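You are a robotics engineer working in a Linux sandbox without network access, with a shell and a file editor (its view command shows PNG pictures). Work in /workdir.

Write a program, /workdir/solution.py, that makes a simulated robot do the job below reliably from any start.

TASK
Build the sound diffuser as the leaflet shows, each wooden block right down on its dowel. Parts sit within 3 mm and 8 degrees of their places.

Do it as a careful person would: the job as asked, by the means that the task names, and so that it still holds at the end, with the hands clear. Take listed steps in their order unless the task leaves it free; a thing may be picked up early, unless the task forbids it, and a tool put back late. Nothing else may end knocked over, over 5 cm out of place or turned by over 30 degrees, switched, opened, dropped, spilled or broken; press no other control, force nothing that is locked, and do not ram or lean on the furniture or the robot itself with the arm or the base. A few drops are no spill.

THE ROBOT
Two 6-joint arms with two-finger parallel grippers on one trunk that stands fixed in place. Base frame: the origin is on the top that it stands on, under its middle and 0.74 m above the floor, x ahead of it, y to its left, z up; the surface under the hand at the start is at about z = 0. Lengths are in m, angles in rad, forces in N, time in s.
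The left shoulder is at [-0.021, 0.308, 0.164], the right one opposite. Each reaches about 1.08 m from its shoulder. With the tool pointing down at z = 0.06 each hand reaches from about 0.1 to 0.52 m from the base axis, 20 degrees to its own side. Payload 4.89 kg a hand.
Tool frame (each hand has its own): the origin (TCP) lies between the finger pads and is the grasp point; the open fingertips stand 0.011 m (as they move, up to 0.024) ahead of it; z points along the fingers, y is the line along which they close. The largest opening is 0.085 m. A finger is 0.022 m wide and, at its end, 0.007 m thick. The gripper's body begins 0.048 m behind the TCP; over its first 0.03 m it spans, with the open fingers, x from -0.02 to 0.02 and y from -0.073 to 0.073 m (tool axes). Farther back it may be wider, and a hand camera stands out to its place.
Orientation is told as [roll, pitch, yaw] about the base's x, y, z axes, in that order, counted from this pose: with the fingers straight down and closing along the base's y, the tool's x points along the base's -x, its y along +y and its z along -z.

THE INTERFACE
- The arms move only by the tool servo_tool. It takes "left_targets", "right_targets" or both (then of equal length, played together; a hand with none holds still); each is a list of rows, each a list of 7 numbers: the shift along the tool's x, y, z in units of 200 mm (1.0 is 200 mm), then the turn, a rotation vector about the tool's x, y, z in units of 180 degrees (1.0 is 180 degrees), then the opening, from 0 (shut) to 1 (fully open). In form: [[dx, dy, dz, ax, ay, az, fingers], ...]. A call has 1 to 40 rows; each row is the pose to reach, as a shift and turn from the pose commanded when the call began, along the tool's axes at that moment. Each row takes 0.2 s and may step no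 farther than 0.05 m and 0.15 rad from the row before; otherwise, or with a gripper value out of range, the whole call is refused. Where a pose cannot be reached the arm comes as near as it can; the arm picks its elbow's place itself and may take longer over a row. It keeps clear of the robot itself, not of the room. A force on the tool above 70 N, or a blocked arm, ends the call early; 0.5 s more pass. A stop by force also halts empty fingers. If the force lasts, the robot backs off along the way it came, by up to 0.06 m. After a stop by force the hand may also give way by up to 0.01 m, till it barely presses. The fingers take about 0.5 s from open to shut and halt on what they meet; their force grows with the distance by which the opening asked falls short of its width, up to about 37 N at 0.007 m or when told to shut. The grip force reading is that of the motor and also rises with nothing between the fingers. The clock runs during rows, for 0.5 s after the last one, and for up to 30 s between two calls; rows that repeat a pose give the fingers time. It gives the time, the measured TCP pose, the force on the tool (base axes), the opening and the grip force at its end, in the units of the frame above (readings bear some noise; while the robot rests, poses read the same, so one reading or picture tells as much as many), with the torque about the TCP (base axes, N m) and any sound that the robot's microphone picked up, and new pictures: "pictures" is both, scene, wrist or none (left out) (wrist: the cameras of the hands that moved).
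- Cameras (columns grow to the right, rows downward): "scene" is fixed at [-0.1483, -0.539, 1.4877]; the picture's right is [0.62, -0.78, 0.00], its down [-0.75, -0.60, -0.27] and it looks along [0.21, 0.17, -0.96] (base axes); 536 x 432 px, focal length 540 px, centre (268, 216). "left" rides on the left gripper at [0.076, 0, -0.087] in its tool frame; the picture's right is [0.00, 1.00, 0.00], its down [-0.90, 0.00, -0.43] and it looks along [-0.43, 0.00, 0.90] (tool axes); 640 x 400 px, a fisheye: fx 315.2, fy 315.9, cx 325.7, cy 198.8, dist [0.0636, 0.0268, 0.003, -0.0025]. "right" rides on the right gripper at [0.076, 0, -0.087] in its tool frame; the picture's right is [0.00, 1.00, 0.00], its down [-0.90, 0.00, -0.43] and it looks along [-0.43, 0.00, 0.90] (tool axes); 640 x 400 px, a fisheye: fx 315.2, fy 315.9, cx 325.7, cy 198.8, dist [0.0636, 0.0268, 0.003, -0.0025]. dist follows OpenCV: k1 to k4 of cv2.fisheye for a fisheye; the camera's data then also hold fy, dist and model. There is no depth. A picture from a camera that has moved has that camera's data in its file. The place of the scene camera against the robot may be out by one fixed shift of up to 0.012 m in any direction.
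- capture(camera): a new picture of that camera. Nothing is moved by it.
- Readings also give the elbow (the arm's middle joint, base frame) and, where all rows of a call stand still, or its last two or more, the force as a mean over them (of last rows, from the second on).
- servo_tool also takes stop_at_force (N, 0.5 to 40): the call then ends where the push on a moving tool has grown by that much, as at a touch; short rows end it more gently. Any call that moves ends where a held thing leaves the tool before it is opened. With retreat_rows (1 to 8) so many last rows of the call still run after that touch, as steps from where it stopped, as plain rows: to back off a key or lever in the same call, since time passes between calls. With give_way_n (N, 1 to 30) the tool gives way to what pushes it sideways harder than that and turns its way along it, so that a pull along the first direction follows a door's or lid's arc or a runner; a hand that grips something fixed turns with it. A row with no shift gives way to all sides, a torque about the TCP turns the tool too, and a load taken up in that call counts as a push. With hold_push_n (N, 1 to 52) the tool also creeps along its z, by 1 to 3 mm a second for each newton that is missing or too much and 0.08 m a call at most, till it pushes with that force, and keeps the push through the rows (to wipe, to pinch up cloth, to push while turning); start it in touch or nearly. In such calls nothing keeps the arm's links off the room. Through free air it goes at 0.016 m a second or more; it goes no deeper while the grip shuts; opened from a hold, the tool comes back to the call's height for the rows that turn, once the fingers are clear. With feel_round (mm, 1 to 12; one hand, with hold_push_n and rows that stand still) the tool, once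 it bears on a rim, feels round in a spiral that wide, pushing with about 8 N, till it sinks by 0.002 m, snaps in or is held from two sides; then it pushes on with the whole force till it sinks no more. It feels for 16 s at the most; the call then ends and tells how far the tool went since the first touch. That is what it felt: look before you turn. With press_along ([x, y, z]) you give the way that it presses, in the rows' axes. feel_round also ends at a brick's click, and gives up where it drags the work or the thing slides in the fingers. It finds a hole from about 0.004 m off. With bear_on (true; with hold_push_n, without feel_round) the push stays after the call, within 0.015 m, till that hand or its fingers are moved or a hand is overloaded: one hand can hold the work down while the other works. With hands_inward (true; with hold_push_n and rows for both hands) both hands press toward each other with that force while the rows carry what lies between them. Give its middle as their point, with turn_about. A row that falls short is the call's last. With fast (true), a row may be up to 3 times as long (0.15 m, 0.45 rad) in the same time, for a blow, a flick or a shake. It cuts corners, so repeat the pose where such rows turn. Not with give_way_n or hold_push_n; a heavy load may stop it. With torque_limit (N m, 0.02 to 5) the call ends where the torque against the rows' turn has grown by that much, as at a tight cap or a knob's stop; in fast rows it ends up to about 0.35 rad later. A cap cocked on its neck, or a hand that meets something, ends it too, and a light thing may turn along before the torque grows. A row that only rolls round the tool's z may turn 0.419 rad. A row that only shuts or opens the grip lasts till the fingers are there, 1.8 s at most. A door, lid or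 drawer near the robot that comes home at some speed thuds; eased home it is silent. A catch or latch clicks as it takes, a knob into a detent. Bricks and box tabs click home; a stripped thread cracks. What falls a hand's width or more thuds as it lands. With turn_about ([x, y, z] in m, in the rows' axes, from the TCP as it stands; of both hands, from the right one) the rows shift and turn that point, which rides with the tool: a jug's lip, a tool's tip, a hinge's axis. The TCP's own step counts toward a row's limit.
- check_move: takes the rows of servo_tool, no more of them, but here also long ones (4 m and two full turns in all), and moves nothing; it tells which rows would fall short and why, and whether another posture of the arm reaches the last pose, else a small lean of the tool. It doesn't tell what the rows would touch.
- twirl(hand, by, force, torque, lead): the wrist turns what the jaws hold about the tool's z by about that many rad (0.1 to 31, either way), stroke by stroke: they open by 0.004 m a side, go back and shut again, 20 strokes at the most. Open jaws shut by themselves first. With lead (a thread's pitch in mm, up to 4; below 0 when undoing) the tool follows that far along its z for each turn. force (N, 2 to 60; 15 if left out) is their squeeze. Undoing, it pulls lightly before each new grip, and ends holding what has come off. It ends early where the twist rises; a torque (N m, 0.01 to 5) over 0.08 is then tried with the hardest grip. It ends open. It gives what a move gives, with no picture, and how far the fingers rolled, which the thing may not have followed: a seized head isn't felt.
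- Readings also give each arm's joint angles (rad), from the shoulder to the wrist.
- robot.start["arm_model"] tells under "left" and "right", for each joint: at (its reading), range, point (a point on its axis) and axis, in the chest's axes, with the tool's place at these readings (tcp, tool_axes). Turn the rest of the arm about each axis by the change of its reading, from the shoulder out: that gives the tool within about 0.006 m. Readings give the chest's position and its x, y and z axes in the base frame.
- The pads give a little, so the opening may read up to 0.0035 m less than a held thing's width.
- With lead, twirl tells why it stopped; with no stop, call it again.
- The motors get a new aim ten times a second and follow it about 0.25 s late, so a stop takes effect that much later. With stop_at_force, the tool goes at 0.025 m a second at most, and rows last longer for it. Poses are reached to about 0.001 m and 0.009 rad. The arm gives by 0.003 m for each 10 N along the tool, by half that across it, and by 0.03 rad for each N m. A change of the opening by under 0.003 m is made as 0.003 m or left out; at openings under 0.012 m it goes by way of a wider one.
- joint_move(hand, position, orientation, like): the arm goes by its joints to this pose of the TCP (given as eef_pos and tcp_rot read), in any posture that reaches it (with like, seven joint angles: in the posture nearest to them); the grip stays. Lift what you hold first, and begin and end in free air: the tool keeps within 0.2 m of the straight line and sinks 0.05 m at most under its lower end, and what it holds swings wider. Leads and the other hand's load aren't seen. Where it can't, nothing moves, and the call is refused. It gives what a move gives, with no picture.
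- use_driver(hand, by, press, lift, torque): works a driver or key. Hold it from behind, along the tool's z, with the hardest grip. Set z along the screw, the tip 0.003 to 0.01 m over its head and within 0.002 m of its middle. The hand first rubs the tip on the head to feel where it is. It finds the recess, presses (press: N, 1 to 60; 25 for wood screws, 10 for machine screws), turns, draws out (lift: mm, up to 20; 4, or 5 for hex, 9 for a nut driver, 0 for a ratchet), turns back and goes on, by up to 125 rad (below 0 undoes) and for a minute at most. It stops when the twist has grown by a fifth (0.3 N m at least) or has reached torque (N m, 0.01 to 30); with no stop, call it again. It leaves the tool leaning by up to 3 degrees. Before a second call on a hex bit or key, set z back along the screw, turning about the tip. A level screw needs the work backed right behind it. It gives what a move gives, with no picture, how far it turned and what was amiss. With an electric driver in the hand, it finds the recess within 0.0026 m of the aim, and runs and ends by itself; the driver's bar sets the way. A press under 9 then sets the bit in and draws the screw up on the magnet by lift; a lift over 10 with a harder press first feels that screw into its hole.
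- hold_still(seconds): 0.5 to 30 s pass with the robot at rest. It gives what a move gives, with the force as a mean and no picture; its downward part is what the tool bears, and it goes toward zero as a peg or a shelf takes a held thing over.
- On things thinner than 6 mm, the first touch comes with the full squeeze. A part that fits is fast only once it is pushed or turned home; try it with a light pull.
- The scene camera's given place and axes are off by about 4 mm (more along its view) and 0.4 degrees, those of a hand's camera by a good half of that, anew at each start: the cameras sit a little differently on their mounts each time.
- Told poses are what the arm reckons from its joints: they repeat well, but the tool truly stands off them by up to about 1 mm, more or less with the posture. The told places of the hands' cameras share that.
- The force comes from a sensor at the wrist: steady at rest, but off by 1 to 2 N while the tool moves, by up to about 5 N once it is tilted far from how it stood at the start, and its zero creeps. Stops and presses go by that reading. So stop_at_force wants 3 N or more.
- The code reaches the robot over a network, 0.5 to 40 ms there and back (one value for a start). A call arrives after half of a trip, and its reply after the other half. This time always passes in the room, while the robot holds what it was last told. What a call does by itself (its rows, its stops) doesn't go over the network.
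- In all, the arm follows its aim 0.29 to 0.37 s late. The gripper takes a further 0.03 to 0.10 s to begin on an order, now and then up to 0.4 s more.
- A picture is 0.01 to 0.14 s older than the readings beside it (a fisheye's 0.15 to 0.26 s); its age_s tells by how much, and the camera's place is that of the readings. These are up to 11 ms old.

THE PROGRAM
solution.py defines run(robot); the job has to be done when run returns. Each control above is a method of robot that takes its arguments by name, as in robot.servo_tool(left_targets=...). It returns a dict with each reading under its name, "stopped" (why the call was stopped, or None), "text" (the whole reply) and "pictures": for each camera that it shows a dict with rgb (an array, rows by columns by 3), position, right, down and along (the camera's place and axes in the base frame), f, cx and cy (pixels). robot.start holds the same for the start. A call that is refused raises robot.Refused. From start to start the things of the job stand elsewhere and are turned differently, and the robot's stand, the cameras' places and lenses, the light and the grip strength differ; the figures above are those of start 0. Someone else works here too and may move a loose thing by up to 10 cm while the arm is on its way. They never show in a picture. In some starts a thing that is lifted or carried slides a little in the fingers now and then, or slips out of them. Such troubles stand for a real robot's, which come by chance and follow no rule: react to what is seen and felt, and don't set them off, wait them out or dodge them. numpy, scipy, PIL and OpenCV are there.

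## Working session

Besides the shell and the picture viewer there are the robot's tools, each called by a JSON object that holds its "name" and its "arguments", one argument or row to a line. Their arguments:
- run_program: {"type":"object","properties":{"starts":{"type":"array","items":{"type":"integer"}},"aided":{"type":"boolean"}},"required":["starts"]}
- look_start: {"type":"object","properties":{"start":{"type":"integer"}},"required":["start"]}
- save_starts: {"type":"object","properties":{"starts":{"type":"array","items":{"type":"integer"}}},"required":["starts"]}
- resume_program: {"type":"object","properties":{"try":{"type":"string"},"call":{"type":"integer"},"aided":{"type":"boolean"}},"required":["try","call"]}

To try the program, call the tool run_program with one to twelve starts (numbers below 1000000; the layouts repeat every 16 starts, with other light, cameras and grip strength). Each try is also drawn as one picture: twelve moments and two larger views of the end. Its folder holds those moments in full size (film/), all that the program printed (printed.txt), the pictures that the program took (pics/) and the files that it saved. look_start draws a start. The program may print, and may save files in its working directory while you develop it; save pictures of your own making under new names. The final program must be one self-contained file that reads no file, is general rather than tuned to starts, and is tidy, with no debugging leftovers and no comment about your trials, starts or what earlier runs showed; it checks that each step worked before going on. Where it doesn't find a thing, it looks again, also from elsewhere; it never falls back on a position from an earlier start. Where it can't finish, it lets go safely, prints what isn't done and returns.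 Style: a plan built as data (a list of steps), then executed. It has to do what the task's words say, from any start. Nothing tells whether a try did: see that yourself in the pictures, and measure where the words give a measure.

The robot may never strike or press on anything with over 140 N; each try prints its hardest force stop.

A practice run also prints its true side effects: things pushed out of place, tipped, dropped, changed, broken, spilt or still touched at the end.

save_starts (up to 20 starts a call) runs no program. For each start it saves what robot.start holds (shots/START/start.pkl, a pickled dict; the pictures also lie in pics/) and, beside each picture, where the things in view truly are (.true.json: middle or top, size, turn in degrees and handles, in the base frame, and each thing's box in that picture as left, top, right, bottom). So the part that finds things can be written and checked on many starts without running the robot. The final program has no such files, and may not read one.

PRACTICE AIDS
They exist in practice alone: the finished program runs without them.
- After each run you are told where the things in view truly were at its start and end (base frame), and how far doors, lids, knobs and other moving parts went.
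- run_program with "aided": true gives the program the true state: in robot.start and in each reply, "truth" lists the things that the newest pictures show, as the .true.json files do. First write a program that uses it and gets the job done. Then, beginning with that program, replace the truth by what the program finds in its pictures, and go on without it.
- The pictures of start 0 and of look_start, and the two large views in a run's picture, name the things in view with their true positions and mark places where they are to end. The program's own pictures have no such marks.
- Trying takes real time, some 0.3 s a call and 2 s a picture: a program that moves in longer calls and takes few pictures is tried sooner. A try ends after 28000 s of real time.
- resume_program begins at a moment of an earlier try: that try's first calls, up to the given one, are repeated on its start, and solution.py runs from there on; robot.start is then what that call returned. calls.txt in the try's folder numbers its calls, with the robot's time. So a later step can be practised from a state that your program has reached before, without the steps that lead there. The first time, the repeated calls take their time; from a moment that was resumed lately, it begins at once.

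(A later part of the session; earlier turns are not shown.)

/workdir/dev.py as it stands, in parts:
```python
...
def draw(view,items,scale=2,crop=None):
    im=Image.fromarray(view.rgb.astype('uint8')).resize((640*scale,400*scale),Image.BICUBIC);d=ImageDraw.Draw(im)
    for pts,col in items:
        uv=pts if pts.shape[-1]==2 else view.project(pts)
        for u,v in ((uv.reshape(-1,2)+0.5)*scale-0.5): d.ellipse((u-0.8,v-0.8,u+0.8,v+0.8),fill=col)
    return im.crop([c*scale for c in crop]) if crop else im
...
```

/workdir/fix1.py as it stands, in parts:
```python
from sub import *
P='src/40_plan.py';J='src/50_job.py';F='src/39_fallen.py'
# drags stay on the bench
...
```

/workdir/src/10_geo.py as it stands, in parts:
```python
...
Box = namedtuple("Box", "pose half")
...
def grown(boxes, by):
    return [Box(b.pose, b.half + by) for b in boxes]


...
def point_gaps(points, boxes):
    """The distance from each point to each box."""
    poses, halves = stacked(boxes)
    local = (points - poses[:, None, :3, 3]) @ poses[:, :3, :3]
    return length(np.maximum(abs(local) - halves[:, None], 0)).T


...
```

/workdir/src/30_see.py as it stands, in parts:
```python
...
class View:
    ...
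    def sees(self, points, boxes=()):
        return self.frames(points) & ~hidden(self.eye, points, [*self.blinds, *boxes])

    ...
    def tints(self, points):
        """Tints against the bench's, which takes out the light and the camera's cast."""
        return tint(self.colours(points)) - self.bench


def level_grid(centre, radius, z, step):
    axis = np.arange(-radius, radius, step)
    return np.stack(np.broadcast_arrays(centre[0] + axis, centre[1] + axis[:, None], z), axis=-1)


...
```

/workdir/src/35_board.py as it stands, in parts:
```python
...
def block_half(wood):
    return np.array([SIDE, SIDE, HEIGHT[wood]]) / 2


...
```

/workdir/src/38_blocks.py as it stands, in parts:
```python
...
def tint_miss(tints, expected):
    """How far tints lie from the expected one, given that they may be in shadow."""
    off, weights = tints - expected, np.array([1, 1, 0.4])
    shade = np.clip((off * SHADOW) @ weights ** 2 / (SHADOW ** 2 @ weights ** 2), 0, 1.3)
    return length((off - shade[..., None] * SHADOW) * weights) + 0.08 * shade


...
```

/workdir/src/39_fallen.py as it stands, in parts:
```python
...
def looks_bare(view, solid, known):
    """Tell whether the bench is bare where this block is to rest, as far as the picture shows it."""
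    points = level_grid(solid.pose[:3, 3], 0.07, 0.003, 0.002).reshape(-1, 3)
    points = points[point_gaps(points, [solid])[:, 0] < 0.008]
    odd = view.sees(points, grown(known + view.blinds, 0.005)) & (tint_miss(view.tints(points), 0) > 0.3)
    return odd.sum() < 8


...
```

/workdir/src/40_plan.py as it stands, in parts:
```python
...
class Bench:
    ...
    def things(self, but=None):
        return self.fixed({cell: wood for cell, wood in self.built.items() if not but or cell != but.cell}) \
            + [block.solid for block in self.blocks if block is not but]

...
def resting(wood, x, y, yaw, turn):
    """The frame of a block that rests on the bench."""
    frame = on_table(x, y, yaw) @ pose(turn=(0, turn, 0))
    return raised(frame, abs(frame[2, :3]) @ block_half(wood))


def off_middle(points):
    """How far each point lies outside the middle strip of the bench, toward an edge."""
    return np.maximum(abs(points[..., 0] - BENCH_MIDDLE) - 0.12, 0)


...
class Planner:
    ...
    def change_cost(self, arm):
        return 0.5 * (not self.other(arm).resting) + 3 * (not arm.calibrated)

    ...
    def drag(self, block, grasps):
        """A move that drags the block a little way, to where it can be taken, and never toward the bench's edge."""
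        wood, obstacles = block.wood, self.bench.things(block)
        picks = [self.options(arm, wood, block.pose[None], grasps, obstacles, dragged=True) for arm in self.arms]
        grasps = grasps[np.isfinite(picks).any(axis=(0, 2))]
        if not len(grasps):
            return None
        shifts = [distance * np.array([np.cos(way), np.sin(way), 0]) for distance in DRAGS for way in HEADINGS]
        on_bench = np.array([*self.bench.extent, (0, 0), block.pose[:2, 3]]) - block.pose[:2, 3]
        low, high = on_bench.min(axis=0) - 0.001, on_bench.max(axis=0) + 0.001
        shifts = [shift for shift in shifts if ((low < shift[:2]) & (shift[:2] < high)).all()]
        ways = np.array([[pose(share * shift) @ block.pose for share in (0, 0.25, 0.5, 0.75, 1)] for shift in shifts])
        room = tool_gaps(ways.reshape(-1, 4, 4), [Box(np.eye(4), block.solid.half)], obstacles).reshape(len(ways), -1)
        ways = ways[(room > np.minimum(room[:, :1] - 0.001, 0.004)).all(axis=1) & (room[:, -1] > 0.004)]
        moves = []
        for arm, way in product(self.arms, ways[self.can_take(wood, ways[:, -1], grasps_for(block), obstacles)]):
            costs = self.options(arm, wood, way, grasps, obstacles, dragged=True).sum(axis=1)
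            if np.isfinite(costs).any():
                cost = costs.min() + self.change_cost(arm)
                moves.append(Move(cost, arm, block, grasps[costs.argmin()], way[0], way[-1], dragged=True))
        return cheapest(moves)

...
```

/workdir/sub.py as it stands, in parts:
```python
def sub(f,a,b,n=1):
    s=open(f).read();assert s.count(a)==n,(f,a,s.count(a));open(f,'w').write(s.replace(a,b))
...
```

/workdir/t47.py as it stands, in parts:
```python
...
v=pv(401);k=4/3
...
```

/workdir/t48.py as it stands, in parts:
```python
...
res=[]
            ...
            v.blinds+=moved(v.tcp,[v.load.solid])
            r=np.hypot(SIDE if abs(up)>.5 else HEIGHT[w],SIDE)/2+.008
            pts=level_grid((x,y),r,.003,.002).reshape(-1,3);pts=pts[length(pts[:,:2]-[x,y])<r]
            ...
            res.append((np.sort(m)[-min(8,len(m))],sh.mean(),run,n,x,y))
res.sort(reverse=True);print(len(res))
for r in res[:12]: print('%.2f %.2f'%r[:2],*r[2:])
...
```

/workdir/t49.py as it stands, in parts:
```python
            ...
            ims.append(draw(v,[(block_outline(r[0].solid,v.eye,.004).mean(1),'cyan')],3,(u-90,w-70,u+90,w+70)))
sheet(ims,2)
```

```bash
cd /workdir; python3 - <<'E'
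from sub import *
sub('src/40_plan.py','''                cost = costs.min() + self.change_cost(arm)
''','''                cost = costs.min() + self.change_cost(arm) + 40 * off_middle(way[-1, :3, 3])
''')
s=open('t48.py').read()
i=s.index("            r=np.hypot");j=s.index("res.sort")
s=s[:i]+'''            solid=Box(resting(w,x,y,np.radians(yaw),0 if abs(up)>.5 else np.pi/2),block_half(w))
            pts=level_grid((x,y),.07,.003,.002).reshape(-1,3);pts=pts[point_gaps(pts,[solid])[:,0]<.008]
            sh=v.sees(pts,grown(b.things()+v.blinds,.005))
            m=tint_miss(v.tints(pts[sh]),0) if sh.any() else np.zeros(1)
            res.append((np.sort(m)[-min(8,len(m))],sh.mean(),run,n,x,y,looks_bare(v,solid,b.things()),(m>.3).sum()))
            if not res[-1][-2]: ims.append(draw(v,[(pts[sh][m>.3],'cyan')],1))
'''+s[j:]+'\nsheet(ims,2)\n'
open('t48.py','w').write(s.replace('res=[]','res=[];ims=[]'))
E
python3 t48.py | head -6;  python3 t47.py | tail -12 | awk 'NR%4==1'
```

```text
285
0.52 1.00 025_start92 48 0.4129 -0.697 False 39
0.23 0.51 023_start6 211 0.3531 0.2843 True 0
0.21 1.00 021_start76 61 0.2356 -0.6085 True 0
0.20 0.15 023_start3 151 0.2519 0.0221 True 0
0.20 1.00 023_start10 104 0.1167 -0.7175 True 0
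0 0 True ('right', array([-1.,  0.,  0.]), array([0.059, 0.259]))
-0.004 0 True ('right', array([-1.,  0.,  0.]), array([0.055, 0.259]))
0.004 0 True ('right', array([-1.,  0.,  0.]), array([0.063, 0.259]))
```

View /workdir/v/a.png

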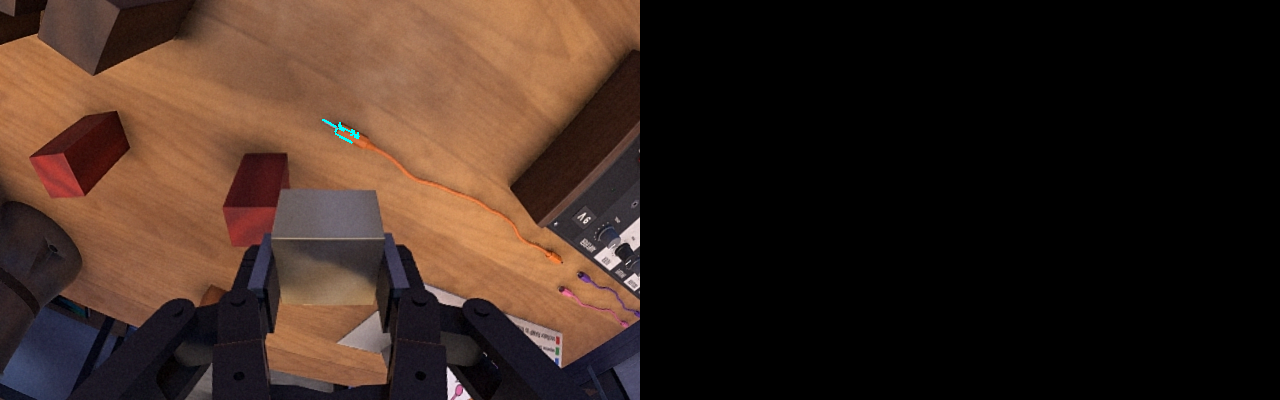

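```bash
cd /workdir; cat par.sh; cat build.sh; ls; wc -l src/*.py
```

```text
#!/bin/bash
# par.sh mode lo hi
export OMP_NUM_THREADS=1
python3 sim2.py $1 "range($2,$3,2)" > s2a 2>&1 & python3 sim2.py $1 "range($2+1,$3,2)" > s2b 2>&1; wait; cat s2a s2b | sort -n > out_$1
#!/bin/bash
cd /workdir; cat src/[0-9]*.py "$@" > solution.py; python3 -c "compile(open('solution.py').read(),'s','exec')"
build.sh
cam.py
cand_a.pkl
cand_b.pkl
dev.py
fails
fix1.py
held.pkl
lg.py
m1.py
m2.py
m3.py
m4.py
mont.py
mounts.pkl
o0
o1
of0
out_board
out_nominal
out_roll
par.sh
pics
plot.py
runs
s2a
s2b
shots
sim.py
sim2.py
simall.sh
simf.py
snaps
solution.py
src
start0
sub.py
t1.py
t10.py
t11.py
t12.py
t13.py
t14.py
t15.py
t16.py
t17.py
t18.py
t19.py
t2.py
t20.py
t21.py
t22.py
t23.py
t24.py
t25.py
t26.py
t27.py
t28.py
t29.py
t3.py
t30.py
t31.py
t32.py
t33.py
t34.py
t35.py
t36.py
t37.py
t38.py
t39.py
t4.py
t40.py
t41.py
t42.py
t43.py
t44.py
t45.py
t46.py
t47.py
t48.py
t49.py
t5.py
t50.py
t51.py
t52.py
t53.py
t54.py
t6.py
t7.py
t8.py
t9.py
tidy1.py
tidy2.py
unused.py
v
worlds.pkl
wrap.py
   183 src/10_geo.py
   219 src/20_arm.py
   170 src/30_see.py
   119 src/35_board.py
   147 src/38_blocks.py
   134 src/39_fallen.py
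   580 src/40_plan.py
   509 src/50_job.py
    62 src/arm0.py
    76 src/dbg.py
    28 src/drops.py
    30 src/e1.py
    44 src/e2.py
    54 src/e3.py
    28 src/e4.py
    20 src/e5.py
    29 src/e6.py
    35 src/e7.py
    19 src/e8.py
    11 src/e9.py
  2497 total
```

```bash
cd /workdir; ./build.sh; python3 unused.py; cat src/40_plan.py
```

```text
once: ['run', 'numpy']
attrs never read set()
120 0
125 0
130 0
135 0
140 0
# ------------------------------------------------------------------ what is known of the bench

KIT_TOP = FLOOR + max(HEIGHT.values())
BENCH_TOP = box(np.eye(4), (-1, -2, -1), (2, 2, 0))
PROOF = 0.4  # enough to tell which end has the hole
ROOM_TOP = 0.3  # no thing on the bench is taken to be higher


def slab(top, near=-1.0, right=-2.0, left=2.0):
    return box(np.eye(4), (near, right, -0.5), (2, left, top))


def beside(ys, top):
    return [slab(top, left=min(ys)), slab(top, right=max(ys))]


class Bench:
    """The board, the leaflet and the blocks, as last seen."""

    def __init__(self):
        self.board = self.leaflet = None
        self.built = {}  # wood by cell
        self.blocks = []
        self.extent = []  # the places where the kit's things have been seen
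        self.unsettled = False  # a block has fallen and not been looked for yet
        self.shaken = []  # where blocks stood round it
        self.litter = []  # the spots that turned out not to be bare
        self.strays, self.clutter = [], []  # blocks that have rolled away from the kit, and the things seen round them

    def fixed(self, built=None):
        board = [] if self.board is None else moved(self.board, board_solids(self.built if built is None else built))
        return board + (self.leaflet.solids if self.leaflet else [])

    def things(self, but=None):
        return self.fixed({cell: wood for cell, wood in self.built.items() if not but or cell != but.cell}) \
            + [block.solid for block in self.blocks if block is not but]

    def sure(self):
        return [block for block in self.blocks if not block.doubtful]

    def known(self, but=None):
        return self.fixed() + [block.solid for block in self.sure() if block is not but]

    def neighbours(self, cell):
        return [other for other in self.built if length(np.subtract(other, cell)) < 1.5]

    def span(self, margin):
        """How far the kit reaches to the right and to the left. Beyond it stand other people's things."""
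        ys = [y for _, y in self.extent]
        return [min(ys) - margin, max(ys) + margin]

    def unknown(self):
        """Where the hands must not go, for not having been looked at."""
        if not self.extent:
            return [slab(ROOM_TOP)]
        strays = [block for block in self.blocks if block in self.strays]
        ys = self.span(0.2) + [block.pose[1, 3] + side for block in strays for side in (-0.16, 0.16)]
        return beside(ys, ROOM_TOP) + ([] if self.leaflet else [slab(ROOM_TOP, near=0.42)])

    def ceiling(self):
        """Ways through the air keep above this. A block that is missing may lie on top of the others."""
        return slab(KIT_TOP + SIDE * self.unsettled)

    def dowels(self):
        half = np.array([DOWEL_RADIUS, DOWEL_RADIUS, DOWEL_TOP / 2])
        return [Box(self.board @ cell_pose(cell, half[2]), half) for cell in CELLS if cell not in self.built]

    def free_cells(self, wood):
        return [cell for cell in CELLS if self.leaflet.pattern[cell] == wood and cell not in self.built]

    def lacking(self, wood):
        """How many blocks of this wood are neither in place nor in sight."""
        return len(self.free_cells(wood)) - sum(block.wood == wood for block in self.sure())

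    def wanted(self, woods):
        return [wood for wood in woods if self.lacking(wood) > 0]

    def add(self, found, views):
        """Take in blocks that these pictures showed, and forget the doubtful ones that they account for."""
        for new in found:
            if self.lacking(new.wood) > 0 or new.standing:
                self.blocks = [new] + [block for block in self.blocks
                                       if not block.doubtful or apart(block.pose, new.pose) > SIDE / 2]
                for view in views:
                    if judge_block(view, new.wood, new.pose, self.known(new), 0.001).merit > 0.5:
                        new.note_ends(view, self.known(new))
        self.blocks = [block for block in self.blocks if not block.doubtful or self.lacking(block.wood) > 0]

    def loosen(self, block):
        """Count a built block as loose again."""
        del self.built[block.cell]
        self.blocks.append(block)
        block.cell, block.proof = None, PROOF

    def lose(self, wood, place):
        """A block fell from this place; it may have knocked any of those round it."""
        for block in self.blocks:
            if apart(block.pose, place) < 0.2:
                block.doubtful = True
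                self.shaken.append(block.pose)
        self.blocks.append(Block(wood, resting(wood, *place[:2, 3], 0, 0), doubtful=True))
        self.unsettled = True

    def settle(self):
        """The search is over: what it did not confirm is forgotten."""
        self.blocks, self.unsettled, self.shaken = self.sure(), False, []


# ------------------------------------------------------------------ planning

GRIP_DEPTH = 0.020  # fingertips stay over a neighbour of the next lower wood
PICK_OPENING, RELEASE_OPENING = 0.058, 0.052
PAD = 0.009  # from the fingertip to the middle of the grip
MOST_LEAN = 1.05
AWKWARD = 4.0  # a move that costs more is worth a detour
SLANTS = (0, 0.05, -0.05, 0.1, -0.1)
DRAGS = (0.05, 0.08, 0.12)
HEADINGS = np.radians(np.arange(0, 360, 30))
REST = np.array([-2.0, -0.1, 0.9, 0.8, np.pi / 2, -1.0])  # nearly upright, out of the other arm's way
CAMERA, SIGHT = np.array([0.076, 0, -0.087]), unit(np.array([-0.4, 0, 0.92]))  # in the tool's frame
# A block's turns about the line that the fingers close along.
STANDING, LYING, ON_HEAD = [0], [np.pi / 2, -np.pi / 2], [np.pi]

# Take the block with this grasp from the frame start to the frame end; cell is None for a place on the bench.
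Move = namedtuple("Move", "cost arm block grasp start end cell dragged", defaults=(None, False))


def cheapest(moves):
    return min(moves, key=lambda move: move.cost, default=None)


def grasp_at(height, tilt, back=0.0):
    """The tool's pose in the frame of a block that it holds this high, closing along the block's y."""
    return tool_pose((0, 0, height), 0, tilt) @ pose((0, 0, PAD - fingertip(SIDE) - back))


def top_grasps(wood):
    """The grasps by which a block can be set on its dowel among the others."""
    return np.array([grasp_at(HEIGHT[wood] / 2 - GRIP_DEPTH + PAD * np.cos(tilt) + 0.011 * abs(np.sin(tilt)), tilt)
                     for tilt in np.linspace(-1, 1, 11)])


def hold_depths(wood, grasps):
    """How far inside the block's outline the middle of the grip lies."""
    middles = grasps @ (0, 0, fingertip(SIDE) - PAD, 1)
    return (block_half(wood) - abs(middles[:, :3])).min(axis=1)


def all_grasps(wood):
    """Grasps from all round, at the ends and along the block, deep and shallow."""
    heights = np.linspace(-1, 1, 2 * round(HEIGHT[wood] / SIDE) + 1) * (HEIGHT[wood] / 2 - 0.011)
    tilts = np.linspace(-np.pi, np.pi, 32, endpoint=False)
    grasps = np.array([grasp_at(*values) for values in product(heights, tilts, (0, 0.009, 0.017))])
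    fits = tool_gaps(grasps, hand_boxes(SIDE), [Box(np.eye(4), block_half(wood))]) > -0.001
    return grasps[fits & (hold_depths(wood, grasps) > 0.0019)]


def pinches(block):
    """Grasps from any side that pay no heed to the block's faces; they are only good for dragging it."""
    top = block.pose[2, 3] + abs(block.pose[2, :3]) @ block.solid.half
    tcps = [on_table(*block.pose[:2, 3], yaw, top - HEIGHT["maple"] / 2) @ top_grasps("maple")[::2]
            for yaw in np.radians(range(0, 360, 15))]
    grasps = np.linalg.inv(block.pose) @ np.concatenate(tcps)
    return grasps[openings(block.wood, grasps) < FULL_OPENING - 0.005]


def openings(wood, grasps):
    """How wide the fingers open for each grasp."""
    return 2 * abs(grasps[..., :3, 1]) @ block_half(wood) + PICK_OPENING - SIDE


def grasps_for(block):
    return top_grasps(block.wood) if block.standing else all_grasps(block.wood)


def quarters(frames):
    """Each frame of a block with the three that only differ by quarter turns about its length."""
    return (frames[..., None, :, :] @ np.array([pose(turn=(0, 0, n * np.pi / 2)) for n in range(4)])).reshape(-1, 4, 4)


def resting(wood, x, y, yaw, turn):
    """The frame of a block that rests on the bench."""
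    frame = on_table(x, y, yaw) @ pose(turn=(0, turn, 0))
    return raised(frame, abs(frame[2, :3]) @ block_half(wood))


def off_middle(points):
    """How far each point lies outside the middle strip of the bench, toward an edge."""
    return np.maximum(abs(points[..., 0] - BENCH_MIDDLE) - 0.12, 0)


def lean_costs(tcps):
    """The hand had best point down, and rather lean its camera down than up."""
    leans = np.arccos(np.clip(-tcps[:, 2, 2], -1, 1))
    costs = 0.3 * (leans + leans ** 2 + np.maximum(tcps[:, 2, 0], 0))
    return np.where((leans < MOST_LEAN) & (abs(tcps[:, 2, 1]) < 0.75), costs, np.inf)


def suited(wood, grasps, turns):
    """Tell for each grasp whether it can set the block on a free bench in one of these turns."""
    tcps = np.concatenate([resting(wood, 0, 0, 0, turn) @ grasps for turn in turns])
    fine = np.isfinite(lean_costs(tcps)) & (tool_gaps(tcps, hand_boxes(PICK_OPENING), [BENCH_TOP]) > 0.004)
    return fine.reshape(len(turns), -1).any(axis=0)


def hover(tcps, slant=0.0):
    """The poses above these at which the hand and its block clear the whole kit.

    The way up keeps between the fingers' faces, and ends so far to the side as the slant says.
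    """
    result = raised(tcps, KIT_TOP + 0.02)
    across, rise = tcps[..., :2, 1], np.clip(tcps[..., 2:3, 1], -0.75, 0.75)
    result[..., :2, 3] += slant * across[..., ::-1] * [1, -1] - (KIT_TOP + 0.02) * across * rise / (1 - rise ** 2)
    return result


class Planner:
    """Chooses grasps, places to look from and ways through the air. It moves nothing."""

    def __init__(self, arms, bench):
        self.arms, self.bench = arms, bench
        self.refused = []  # arms and poses that the robot turned down
        self.coming = {}  # the cell that is filled next, with its wood
        self.snags = {arm: [] for arm in arms}  # places that a hand could not pass

    def other(self, arm):
        return next(other for other in self.arms if other is not arm)

    def other_links(self, arm):
        """The other arm's links, once it is at rest."""
        other = self.other(arm)
        return other.links() if other.resting else other.posture(self.rest_joints(other))[1]

    def shoulder_range(self, arm, obstacles):
        """How far the shoulder can swing either way from the board; tall blocks near the base stand in its way."""
        tall = [solid for solid in obstacles if apart(solid.pose, pose(arm.base)) < 0.25 and solid.half[2] > 0.03]
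        if not tall:
            return -np.pi, np.pi
        pans = np.linspace(-np.pi, np.pi, 127)
        free = arm.link_gaps(np.array([(pan, -0.3, *REST[2:]) for pan in pans]), tall) > 0.004
        x, y, _ = (self.bench.board[:3, 3] - arm.base) * arm.mirror
        stretches = ndimage.label(free)[0]
        return pans[stretches == stretches[np.argmax(free & (pans > np.arctan2(y, x) - 0.5))]][[0, -1]]

    def rest_joints(self, arm):
        """The posture to rest in, on the board's side of any block that is, or will be, in the shoulder's way."""
        obstacles = self.bench.things() + self.bench.fixed(self.coming)
        return np.append(max(REST[0], self.shoulder_range(arm, obstacles)[0] + 0.15), REST[1:])

    def change_cost(self, arm):
        return 0.5 * (not self.other(arm).resting) + 3 * (not arm.calibrated)

    def body_costs(self, arm, tcps, obstacles):
        """How awkward each pose is for the arm itself; infinite where it cannot be taken."""
        joints = arm.joints_for(tcps)
        gaps = arm.body_gaps(joints, self.other_links(arm))
        if (gaps > 0).any():
            gaps[gaps > 0] = np.minimum(gaps[gaps > 0], arm.link_gaps(joints[gaps > 0], obstacles) - 0.004)
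            low, high = self.shoulder_range(arm, obstacles)
            gaps[(joints[:, 0] < low - 0.1) | (joints[:, 0] > high + 0.1)] = -1
        for side, tcp in self.refused:
            gaps[(side == arm.side) & (abs(tcps - tcp).max(axis=(1, 2)) < 0.02)] = -1
        return np.where(gaps > 0, 25 * np.maximum(0.02 - gaps, 0), np.inf)

    def way_costs(self, arm, tcps, grasps, slant, hand, load, obstacles):
        """How awkward the way up from each pose is, with any load held in each grasp; infinite where it is barred."""
        rises, worst = hover(tcps, slant) - tcps, np.zeros(len(tcps))
        for share in (1, 0.25, 0.5, 0.75, 0.08) + (0.03,) * bool(slant):
            alive = np.isfinite(worst)
            poses, near = tcps[alive] + share * rises[alive], obstacles if share > 0.05 else self.bench.dowels()
            frames = poses @ np.linalg.inv(grasps[alive])
            gaps = tool_gaps(frames, grown(load, -0.004 * (share < 0.1)), near) + 0.002 if load else 1
            free = np.minimum(gaps, tool_gaps(poses, hand, obstacles)) > 0.006 * bool(slant) * (share > 0.1)
            worst[alive] = np.where(free, np.maximum(worst[alive], self.body_costs(arm, poses, obstacles)), np.inf)
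        return worst + 2 * abs(slant)

    def approaches(self, arm, wood, frames, grasps, obstacles, on_board=False, dragged=False):
        """The cost and the slant of coming down with each grasp (rows) on each frame of a block (columns)."""
        tcps, held = (frames @ grasps[:, None]).reshape(-1, 4, 4), grasps.repeat(len(frames), axis=0)
        hand = hand_boxes(RELEASE_OPENING if on_board else openings(wood, grasps).max(initial=PICK_OPENING))
        load = [] if dragged else [Box(np.eye(4), block_half(wood))]
        costs = lean_costs(tcps) + 30 * np.maximum(0.011 - hold_depths(wood, held), 0)
        alive = np.isfinite(costs)
        barriers = obstacles + [BENCH_TOP] + self.bench.unknown() + self.bench.dowels() * (not on_board)
        gaps = tool_gaps(tcps[alive], hand, barriers)
        costs[alive] += np.where(gaps > 0.0025, 30 * np.maximum(0.012 - gaps, 0), np.inf)
        (strains, ways), slants = np.full((2, len(tcps)), np.inf), np.zeros(len(tcps))
        strains[np.isfinite(costs)] = self.body_costs(arm, tcps[np.isfinite(costs)], obstacles)
        for slant in SLANTS[:1 if on_board else None]:
            poor = np.nonzero(ways > strains + 0.1 + 2 * abs(slant))[0]
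            if len(poor):
                tried = self.way_costs(arm, tcps[poor], held[poor], slant, hand, load, obstacles)
                slants[poor[tried < ways[poor]]], ways[poor] = slant, np.minimum(tried, ways[poor])
        alive = np.isfinite(ways)
        costs[alive] += 25 * np.maximum(0.02 - tool_gaps(tcps[alive], hand[:3], obstacles + [BENCH_TOP]), 0)
        costs[alive] += np.clip(-30 * tool_gaps(tcps[alive], hand, beside(self.bench.span(0.07), KIT_TOP)), 0, 1.5)
        costs[alive] += 200 * np.maximum(0.01 - tool_gaps(tcps[alive], hand, self.bench.clutter), 0)
< truncated lines 305-336 >
...              if np.isfinite(cost)]
        return sorted(moves, key=lambda move: move.cost)

    def can_take(self, wood, frames, grasps, obstacles, on_board=False):
        """Tell for each frame of a block whether a hand can come down on it."""
        costs = [self.options(arm, wood, quarters(frames), grasps, obstacles, on_board) for arm in self.arms]
        return np.isfinite(costs).any(axis=(0, 1)).reshape(-1, 4).any(axis=1)

    def next_cell(self, wood):
        """The free cell of this wood to fill first: going backward, the one that best bears being last drops out."""
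        bench = self.bench
        cells = bench.free_cells(wood)

        def cost_if_last(cell):
            place = bench.board @ seat(cell, wood)
            obstacles = bench.fixed({**bench.built, **{other: wood for other in cells if other != cell}})
            return min(self.options(arm, wood, quarters(place), top_grasps(wood), obstacles, True).min()
                       + 5 * apart(place, pose(arm.base)) for arm in self.arms)

        while len(cells) > 1:
            cells.remove(min(cells, key=cost_if_last))
        return cells[0]

    def next_move(self, wood, cell):
        """The move that fills the cell, or else one that must come before it. Fallen blocks are stood up first."""
        bench, self.coming = self.bench, {cell: wood}
        for arm in self.arms:
            arm.resting &= arm.joints()[0] > self.rest_joints(arm)[0] - 0.2
        fallen = sorted((block for block in bench.sure() if not block.standing), key=lambda block: -block.pose[2, 3])
        move = first(map(self.set_aside, fallen)) or first(map(self.free, fallen))
        if move:
            return move
        place = bench.board @ seat(cell, wood)
        blocks = [block for block in bench.sure() if block.wood == wood and block.standing]

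        def to_place(block, frame):
            return self.moves(block, frame, quarters(place), top_grasps(wood), cell)

        moves = [move for block in blocks for move in to_place(block, block.pose)]
        if moves:
            move = min(moves, key=lambda move: move.cost + self.convenience(move.start))
            return self.rescue(move) or move
        return first(self.set_aside(block, lambda spot: to_place(block, spot)) for block in blocks) \
            or self.clear_way(wood, place, top_grasps(wood)) or first(map(self.free, blocks))

    def bearings(self, places):
        """The arm nearest to the board, and the angles at which these places lie from its base."""
        arm = min(self.arms, key=lambda arm: length(arm.base - self.bench.board[:3, 3]))
        x, y, _ = ((places - arm.base) * arm.mirror).T
        return arm, np.arctan2(y, x)

    def convenience(self, frame):
        """Blocks that lie far from the board, or behind a shoulder, are best taken early."""
        return 1.5 * (min(self.bearings(frame[:3, 3])[1], 0) - apart(frame, self.bench.board))

    def cut_off(self, places, built):
        """Tell for each place whether the blocks on these cells leave both arms little room to get there."""
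        arm, bearings = self.bearings(places)
        limit, _ = self.shoulder_range(arm, self.bench.fixed(built))
        return (bearings < limit + 0.65) & (length(places - self.other(arm).base) > 0.8)

    def rescue(self, move):
        """Set aside a block that would be hard to get at after this move."""
        bench = self.bench

        def handy(block, frame, built):
            return not self.cut_off(frame[:3, 3], built) \
                and self.can_take(block.wood, frame, top_grasps(block.wood), bench.fixed(built))[0]

        return first(self.set_aside(block, lambda spot: handy(block, spot, bench.leaflet.pattern))
                     for block in bench.sure() if block is not move.block and block.standing
                     and not handy(block, block.pose, {**bench.built, move.cell: move.block.wood}))

    def free(self, block):
        """A move that helps to get at a block that no hand can take where it is."""
        wood, frame, grasps = block.wood, block.pose, grasps_for(block)
        if self.can_take(wood, frame, grasps, self.bench.things(block))[0]:
            return None
        return self.clear_way(wood, frame, grasps, block) \
            or self.drag(block, np.concatenate(quarters(np.eye(4))[:, None] @ grasps)) \
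            or self.drag(block, pinches(block)) \
            or self.clear_way(wood, frame, pinches(block), block) \
            or self.clear_way(wood, frame, grasps, block, self.bench.built)

    def drag(self, block, grasps):
        """A move that drags the block a little way, to where it can be taken, and never toward the bench's edge."""
        wood, obstacles = block.wood, self.bench.things(block)
        picks = [self.options(arm, wood, block.pose[None], grasps, obstacles, dragged=True) for arm in self.arms]
        grasps = grasps[np.isfinite(picks).any(axis=(0, 2))]
        if not len(grasps):
            return None
        shifts = [distance * np.array([np.cos(way), np.sin(way), 0]) for distance in DRAGS for way in HEADINGS]
        on_bench = np.array([*self.bench.extent, (0, 0), block.pose[:2, 3]]) - block.pose[:2, 3]
        low, high = on_bench.min(axis=0) - 0.001, on_bench.max(axis=0) + 0.001
        shifts = [shift for shift in shifts if ((low < shift[:2]) & (shift[:2] < high)).all()]
        ways = np.array([[pose(share * shift) @ block.pose for share in (0, 0.25, 0.5, 0.75, 1)] for shift in shifts])
        room = tool_gaps(ways.reshape(-1, 4, 4), [Box(np.eye(4), block.solid.half)], obstacles).reshape(len(ways), -1)
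        ways = ways[(room > np.minimum(room[:, :1] - 0.001, 0.004)).all(axis=1) & (room[:, -1] > 0.004)]
        moves = []
        for arm, way in product(self.arms, ways[self.can_take(wood, ways[:, -1], grasps_for(block), obstacles)]):
            costs = self.options(arm, wood, way, grasps, obstacles, dragged=True).sum(axis=1)
            if np.isfinite(costs).any():
                cost = costs.min() + self.change_cost(arm) + 40 * off_middle(way[-1, :3, 3])
                moves.append(Move(cost, arm, block, grasps[costs.argmin()], way[0], way[-1], dragged=True))
        return cheapest(moves)

    def clear_way(self, wood, frame, grasps, own=None, cells=()):
        """Set aside a block that keeps these grasps from the own one, or from a place on the board.

        Besides the loose blocks, only those on these cells may be moved.
        """
        bench = self.bench
        blocks = [Block(bench.built[cell], bench.board @ seat(cell, bench.built[cell]), cell=cell) for cell in cells] \
            + sorted((block for block in bench.sure() if block is not own), key=lambda block: -apart(block.pose, frame))
        staying, hindrances = bench.fixed({cell: bench.built[cell] for cell in bench.built if cell not in cells}), []

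        def passable(*solids):
            return self.can_take(wood, frame, grasps, [*staying, *solids], not own)[0]

        if not passable():
            return None
        for block in blocks:
            if passable(block.solid):
                staying.append(block.solid)
            else:
                hindrances.insert(0, block)
        return first(self.set_aside(block, lambda spot: apart(spot, frame) > 0.12
                                    and passable(Box(spot, block.solid.half))) for block in hindrances)

    def free_spots(self, block, turns):
        """Frames for the block on the kit's part of the bench, those with most room first."""
        (near, right), (far, left) = np.min(self.bench.extent, axis=0), np.max(self.bench.extent, axis=0)
        reach = (HEIGHT[block.wood] if turns == LYING else SIDE) / 2
        xs, ys = np.arange(near, far, 0.03), np.arange(right + 0.05, left - 0.05, 0.03)
        points = np.array(list(product(xs, ys, [SIDE / 2])))
        bases = [rod_box(arm.base * [1, 1, 0], arm.base, 0.13) for arm in self.arms] + [rod_box(*rod) for rod in TRUNK]
        room = point_gaps(points, self.bench.things(block) + self.bench.litter + bases).min(axis=1)
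        by_then = {cell: wood for cell, wood in self.bench.leaflet.pattern.items()
                   if HEIGHT[wood] <= HEIGHT[block.wood]}
        worth = np.minimum(room, 0.12) - 0.05 * length(points - block.pose[:3, 3]) - 0.2 * self.cut_off(points, by_then)
        worth -= 0.4 * off_middle(points)
        worth[room < np.hypot(reach, SIDE / 2) + 0.007] = -1
        spots = []
        while worth.max() > -1 and len(spots) < (200 if turns == LYING else 360):
            point = points[np.argmax(worth)]
            worth[length(points - point) < 0.05] = -1
            spots += [resting(block.wood, *point[:2], yaw, turn) for yaw in HEADINGS for turn in turns]
        return np.array(spots).reshape(-1, 4, 4)

    def set_aside(self, block, suits=None):
        """A move that stands the block on a free spot that suits, or else brings a fallen block nearer to standing."""
        wood, grasps, obstacles = block.wood, grasps_for(block), self.bench.things(block)
        stages = [(STANDING, None), (LYING, STANDING), (LYING, LYING), (ON_HEAD, LYING)]
        choices = []
        for turns, next_turns in stages[:1 if block.standing else None]:
            moves = self.moves(block, block.pose, self.free_spots(block, turns), grasps[suited(wood, grasps, turns)])
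            next_grasps = grasps[suited(wood, grasps, next_turns)] if next_turns else None
            move = first(move for move in moves[:60 if next_turns else None] if (not suits or suits(move.end))
                         and (not next_turns or self.can_take(wood, move.end, next_grasps, obstacles)[0]))
            if move:
                choices.append(move._replace(cost=move.cost + 2 * bool(next_turns)))
                if move.cost < AWKWARD:
                    break
        return cheapest(choices)

    def put_away(self, move):
        """The move with another end on the bench, for a block that is already in the fingers."""
        for turns in (STANDING, LYING, ON_HEAD):
            spots = self.free_spots(move.block, turns)
            end = self.best_frame(move, spots[length(spots[:, :2, 3] - move.end[:2, 3]) > 0.06])
            if end is not None:
                return move._replace(end=end, cell=None)
        return None

    def viewpoints(self, target, distance, earlier, arms, sight):
        """Arms and poses to look at the target from, along the sight: the best first, unlike the earlier ones."""
        bench, choices = self.bench, []
        yaws, tilts, ranges = np.array(list(product(HEADINGS, (0.25, -0.05, 0.55, 0.85, -0.4), (1, 1.35)))).T
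        tcps = np.array([tool_pose((0, 0, 0), yaw, tilt) for yaw, tilt in zip(yaws, tilts)])
        sights = tcps[:, :3, :3] @ SIGHT
        eyes = target - distance * ranges[:, None] * sights
        tcps[:, :3, 3] = eyes - tcps[:, :3, :3] @ CAMERA
        patch = level_grid(target, 0.11, target[2], 0.05).reshape(-1, 3)
        barriers = bench.things() + bench.unknown() + bench.clutter + [bench.ceiling()]
        for arm in arms:
            free = tool_gaps(tcps, arm.boxes(), barriers) > 0.02
            costs = self.body_costs(arm, tcps, bench.things()) + self.change_cost(arm) + 2 * (ranges - sights @ sight)
            for n in np.nonzero(free & np.isfinite(costs))[0]:
                joints = arm.joints_for(tcps[n])
                rods = arm.posture(joints)[1][:LINKS] + self.other_links(arm) + TRUNK
                cost = costs[n] + 0.08 * length(joints - arm.joints())
                cost += 3 * hidden(eyes[n], patch, [rod_box(*rod) for rod in rods] + bench.fixed()[2:]).mean()
                cost += sum(np.exp(-(length(view.eye - eyes[n]) / 0.08) ** 2)
                            + 0.5 * np.exp(-length(view.pose[:3, 0] - tcps[n, :3, 1]) ** 2) for view in earlier[-4:])
                choices.append((cost, arm, tcps[n]))
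        return [choice[1:] for choice in sorted(choices, key=lambda choice: choice[0])]

    def route(self, arm, goal):
        """The tool poses, one a row, of a way through the air to these joint angles; None if there is none."""
        start, links, things, carried = arm.joints(), self.other(arm).links(), self.bench.things(), arm.boxes()
        barriers = things + [self.bench.ceiling()], self.bench.unknown(), self.bench.clutter

        def gaps(joints):
            tcps = arm.posture(joints)[0]
            to_snags = length(tcps[:, None, :3, 3] - np.reshape(self.snags[arm], (-1, 3)))
            return np.array([arm.body_gaps(joints, links) - 0.005, arm.link_gaps(joints, things) - 0.003,
                             *(tool_gaps(tcps, carried, boxes) - 0.008 for boxes in barriers),
                             to_snags.min(axis=1, initial=1) - 0.06]).T

        def postures(way):
            return np.concatenate([swing(arm, a, b) for a, b in zip(way, way[1:])])

        def clear(way):
            return np.isfinite(way).all() and (gaps(postures(way)) > least).all()

        def lifted(joints, by):
            higher = arm.joints_for(raised(arm.posture(joints)[0], by))
            return higher + 2 * np.pi * np.round((joints - higher) / (2 * np.pi))

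        def ways():
            rolls = [roll for roll in goal[5] + 2 * np.pi * np.arange(-1, 2) if abs(roll) < 4.8]
            ends = [np.append(goal[:5], roll) for roll in sorted(rolls, key=lambda roll: abs(roll - start[5]))]
            for end in ends:
                yield [start, end]
                yield from ([start, lifted((start + end) / 2, by), end] for by in (0.05, 0.12, 0.22))
                yield from ([start, lifted(start, by), lifted(end, by), end] for by in (0.06, 0.15, 0.28))
            chance = np.random.default_rng(0)
            vias = np.array([start, *ends])[chance.integers(len(ends) + 1, size=(2, 1500))]
            vias = vias[0] + (vias[1] - vias[0]) * chance.random((1500, 1))
            vias += chance.normal(size=(1500, 6)) * chance.random((1500, 1)) * [0.6, 0.5, 0.6, 0.6, 0.5, 0.8]
            vias = vias[(gaps(vias) > 0).all(axis=1)
                        & (length(arm.joints_for(arm.posture(vias)[0])[:, :5] - vias[:, :5]) < 0.01)]
            yield from joined_trees([[start]], [[end] for end in ends], vias[:300], clear)

        least = np.minimum(gaps(np.array([start, goal])).min(axis=0) - 0.001, 0)
        return next((list(arm.posture(postures(way))[0]) for way in ways() if clear(way)), None)


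def joined_trees(outward, inward, vias, clear):
    """Grow two trees of ways through the vias; yield a whole way whenever they meet."""
    for via in vias:
        reached = []
        for tree in (outward, inward):
            nearest = sorted(tree, key=lambda way: length(way[-1] - via) + 0.3 * len(way))[:2]
            way = next((way + [via] for way in nearest if clear([way[-1], via])), None)
            if way:
                tree.append(way)
                reached.append(way)
        if len(reached) == 2:
            yield reached[0] + reached[1][-2::-1]
```

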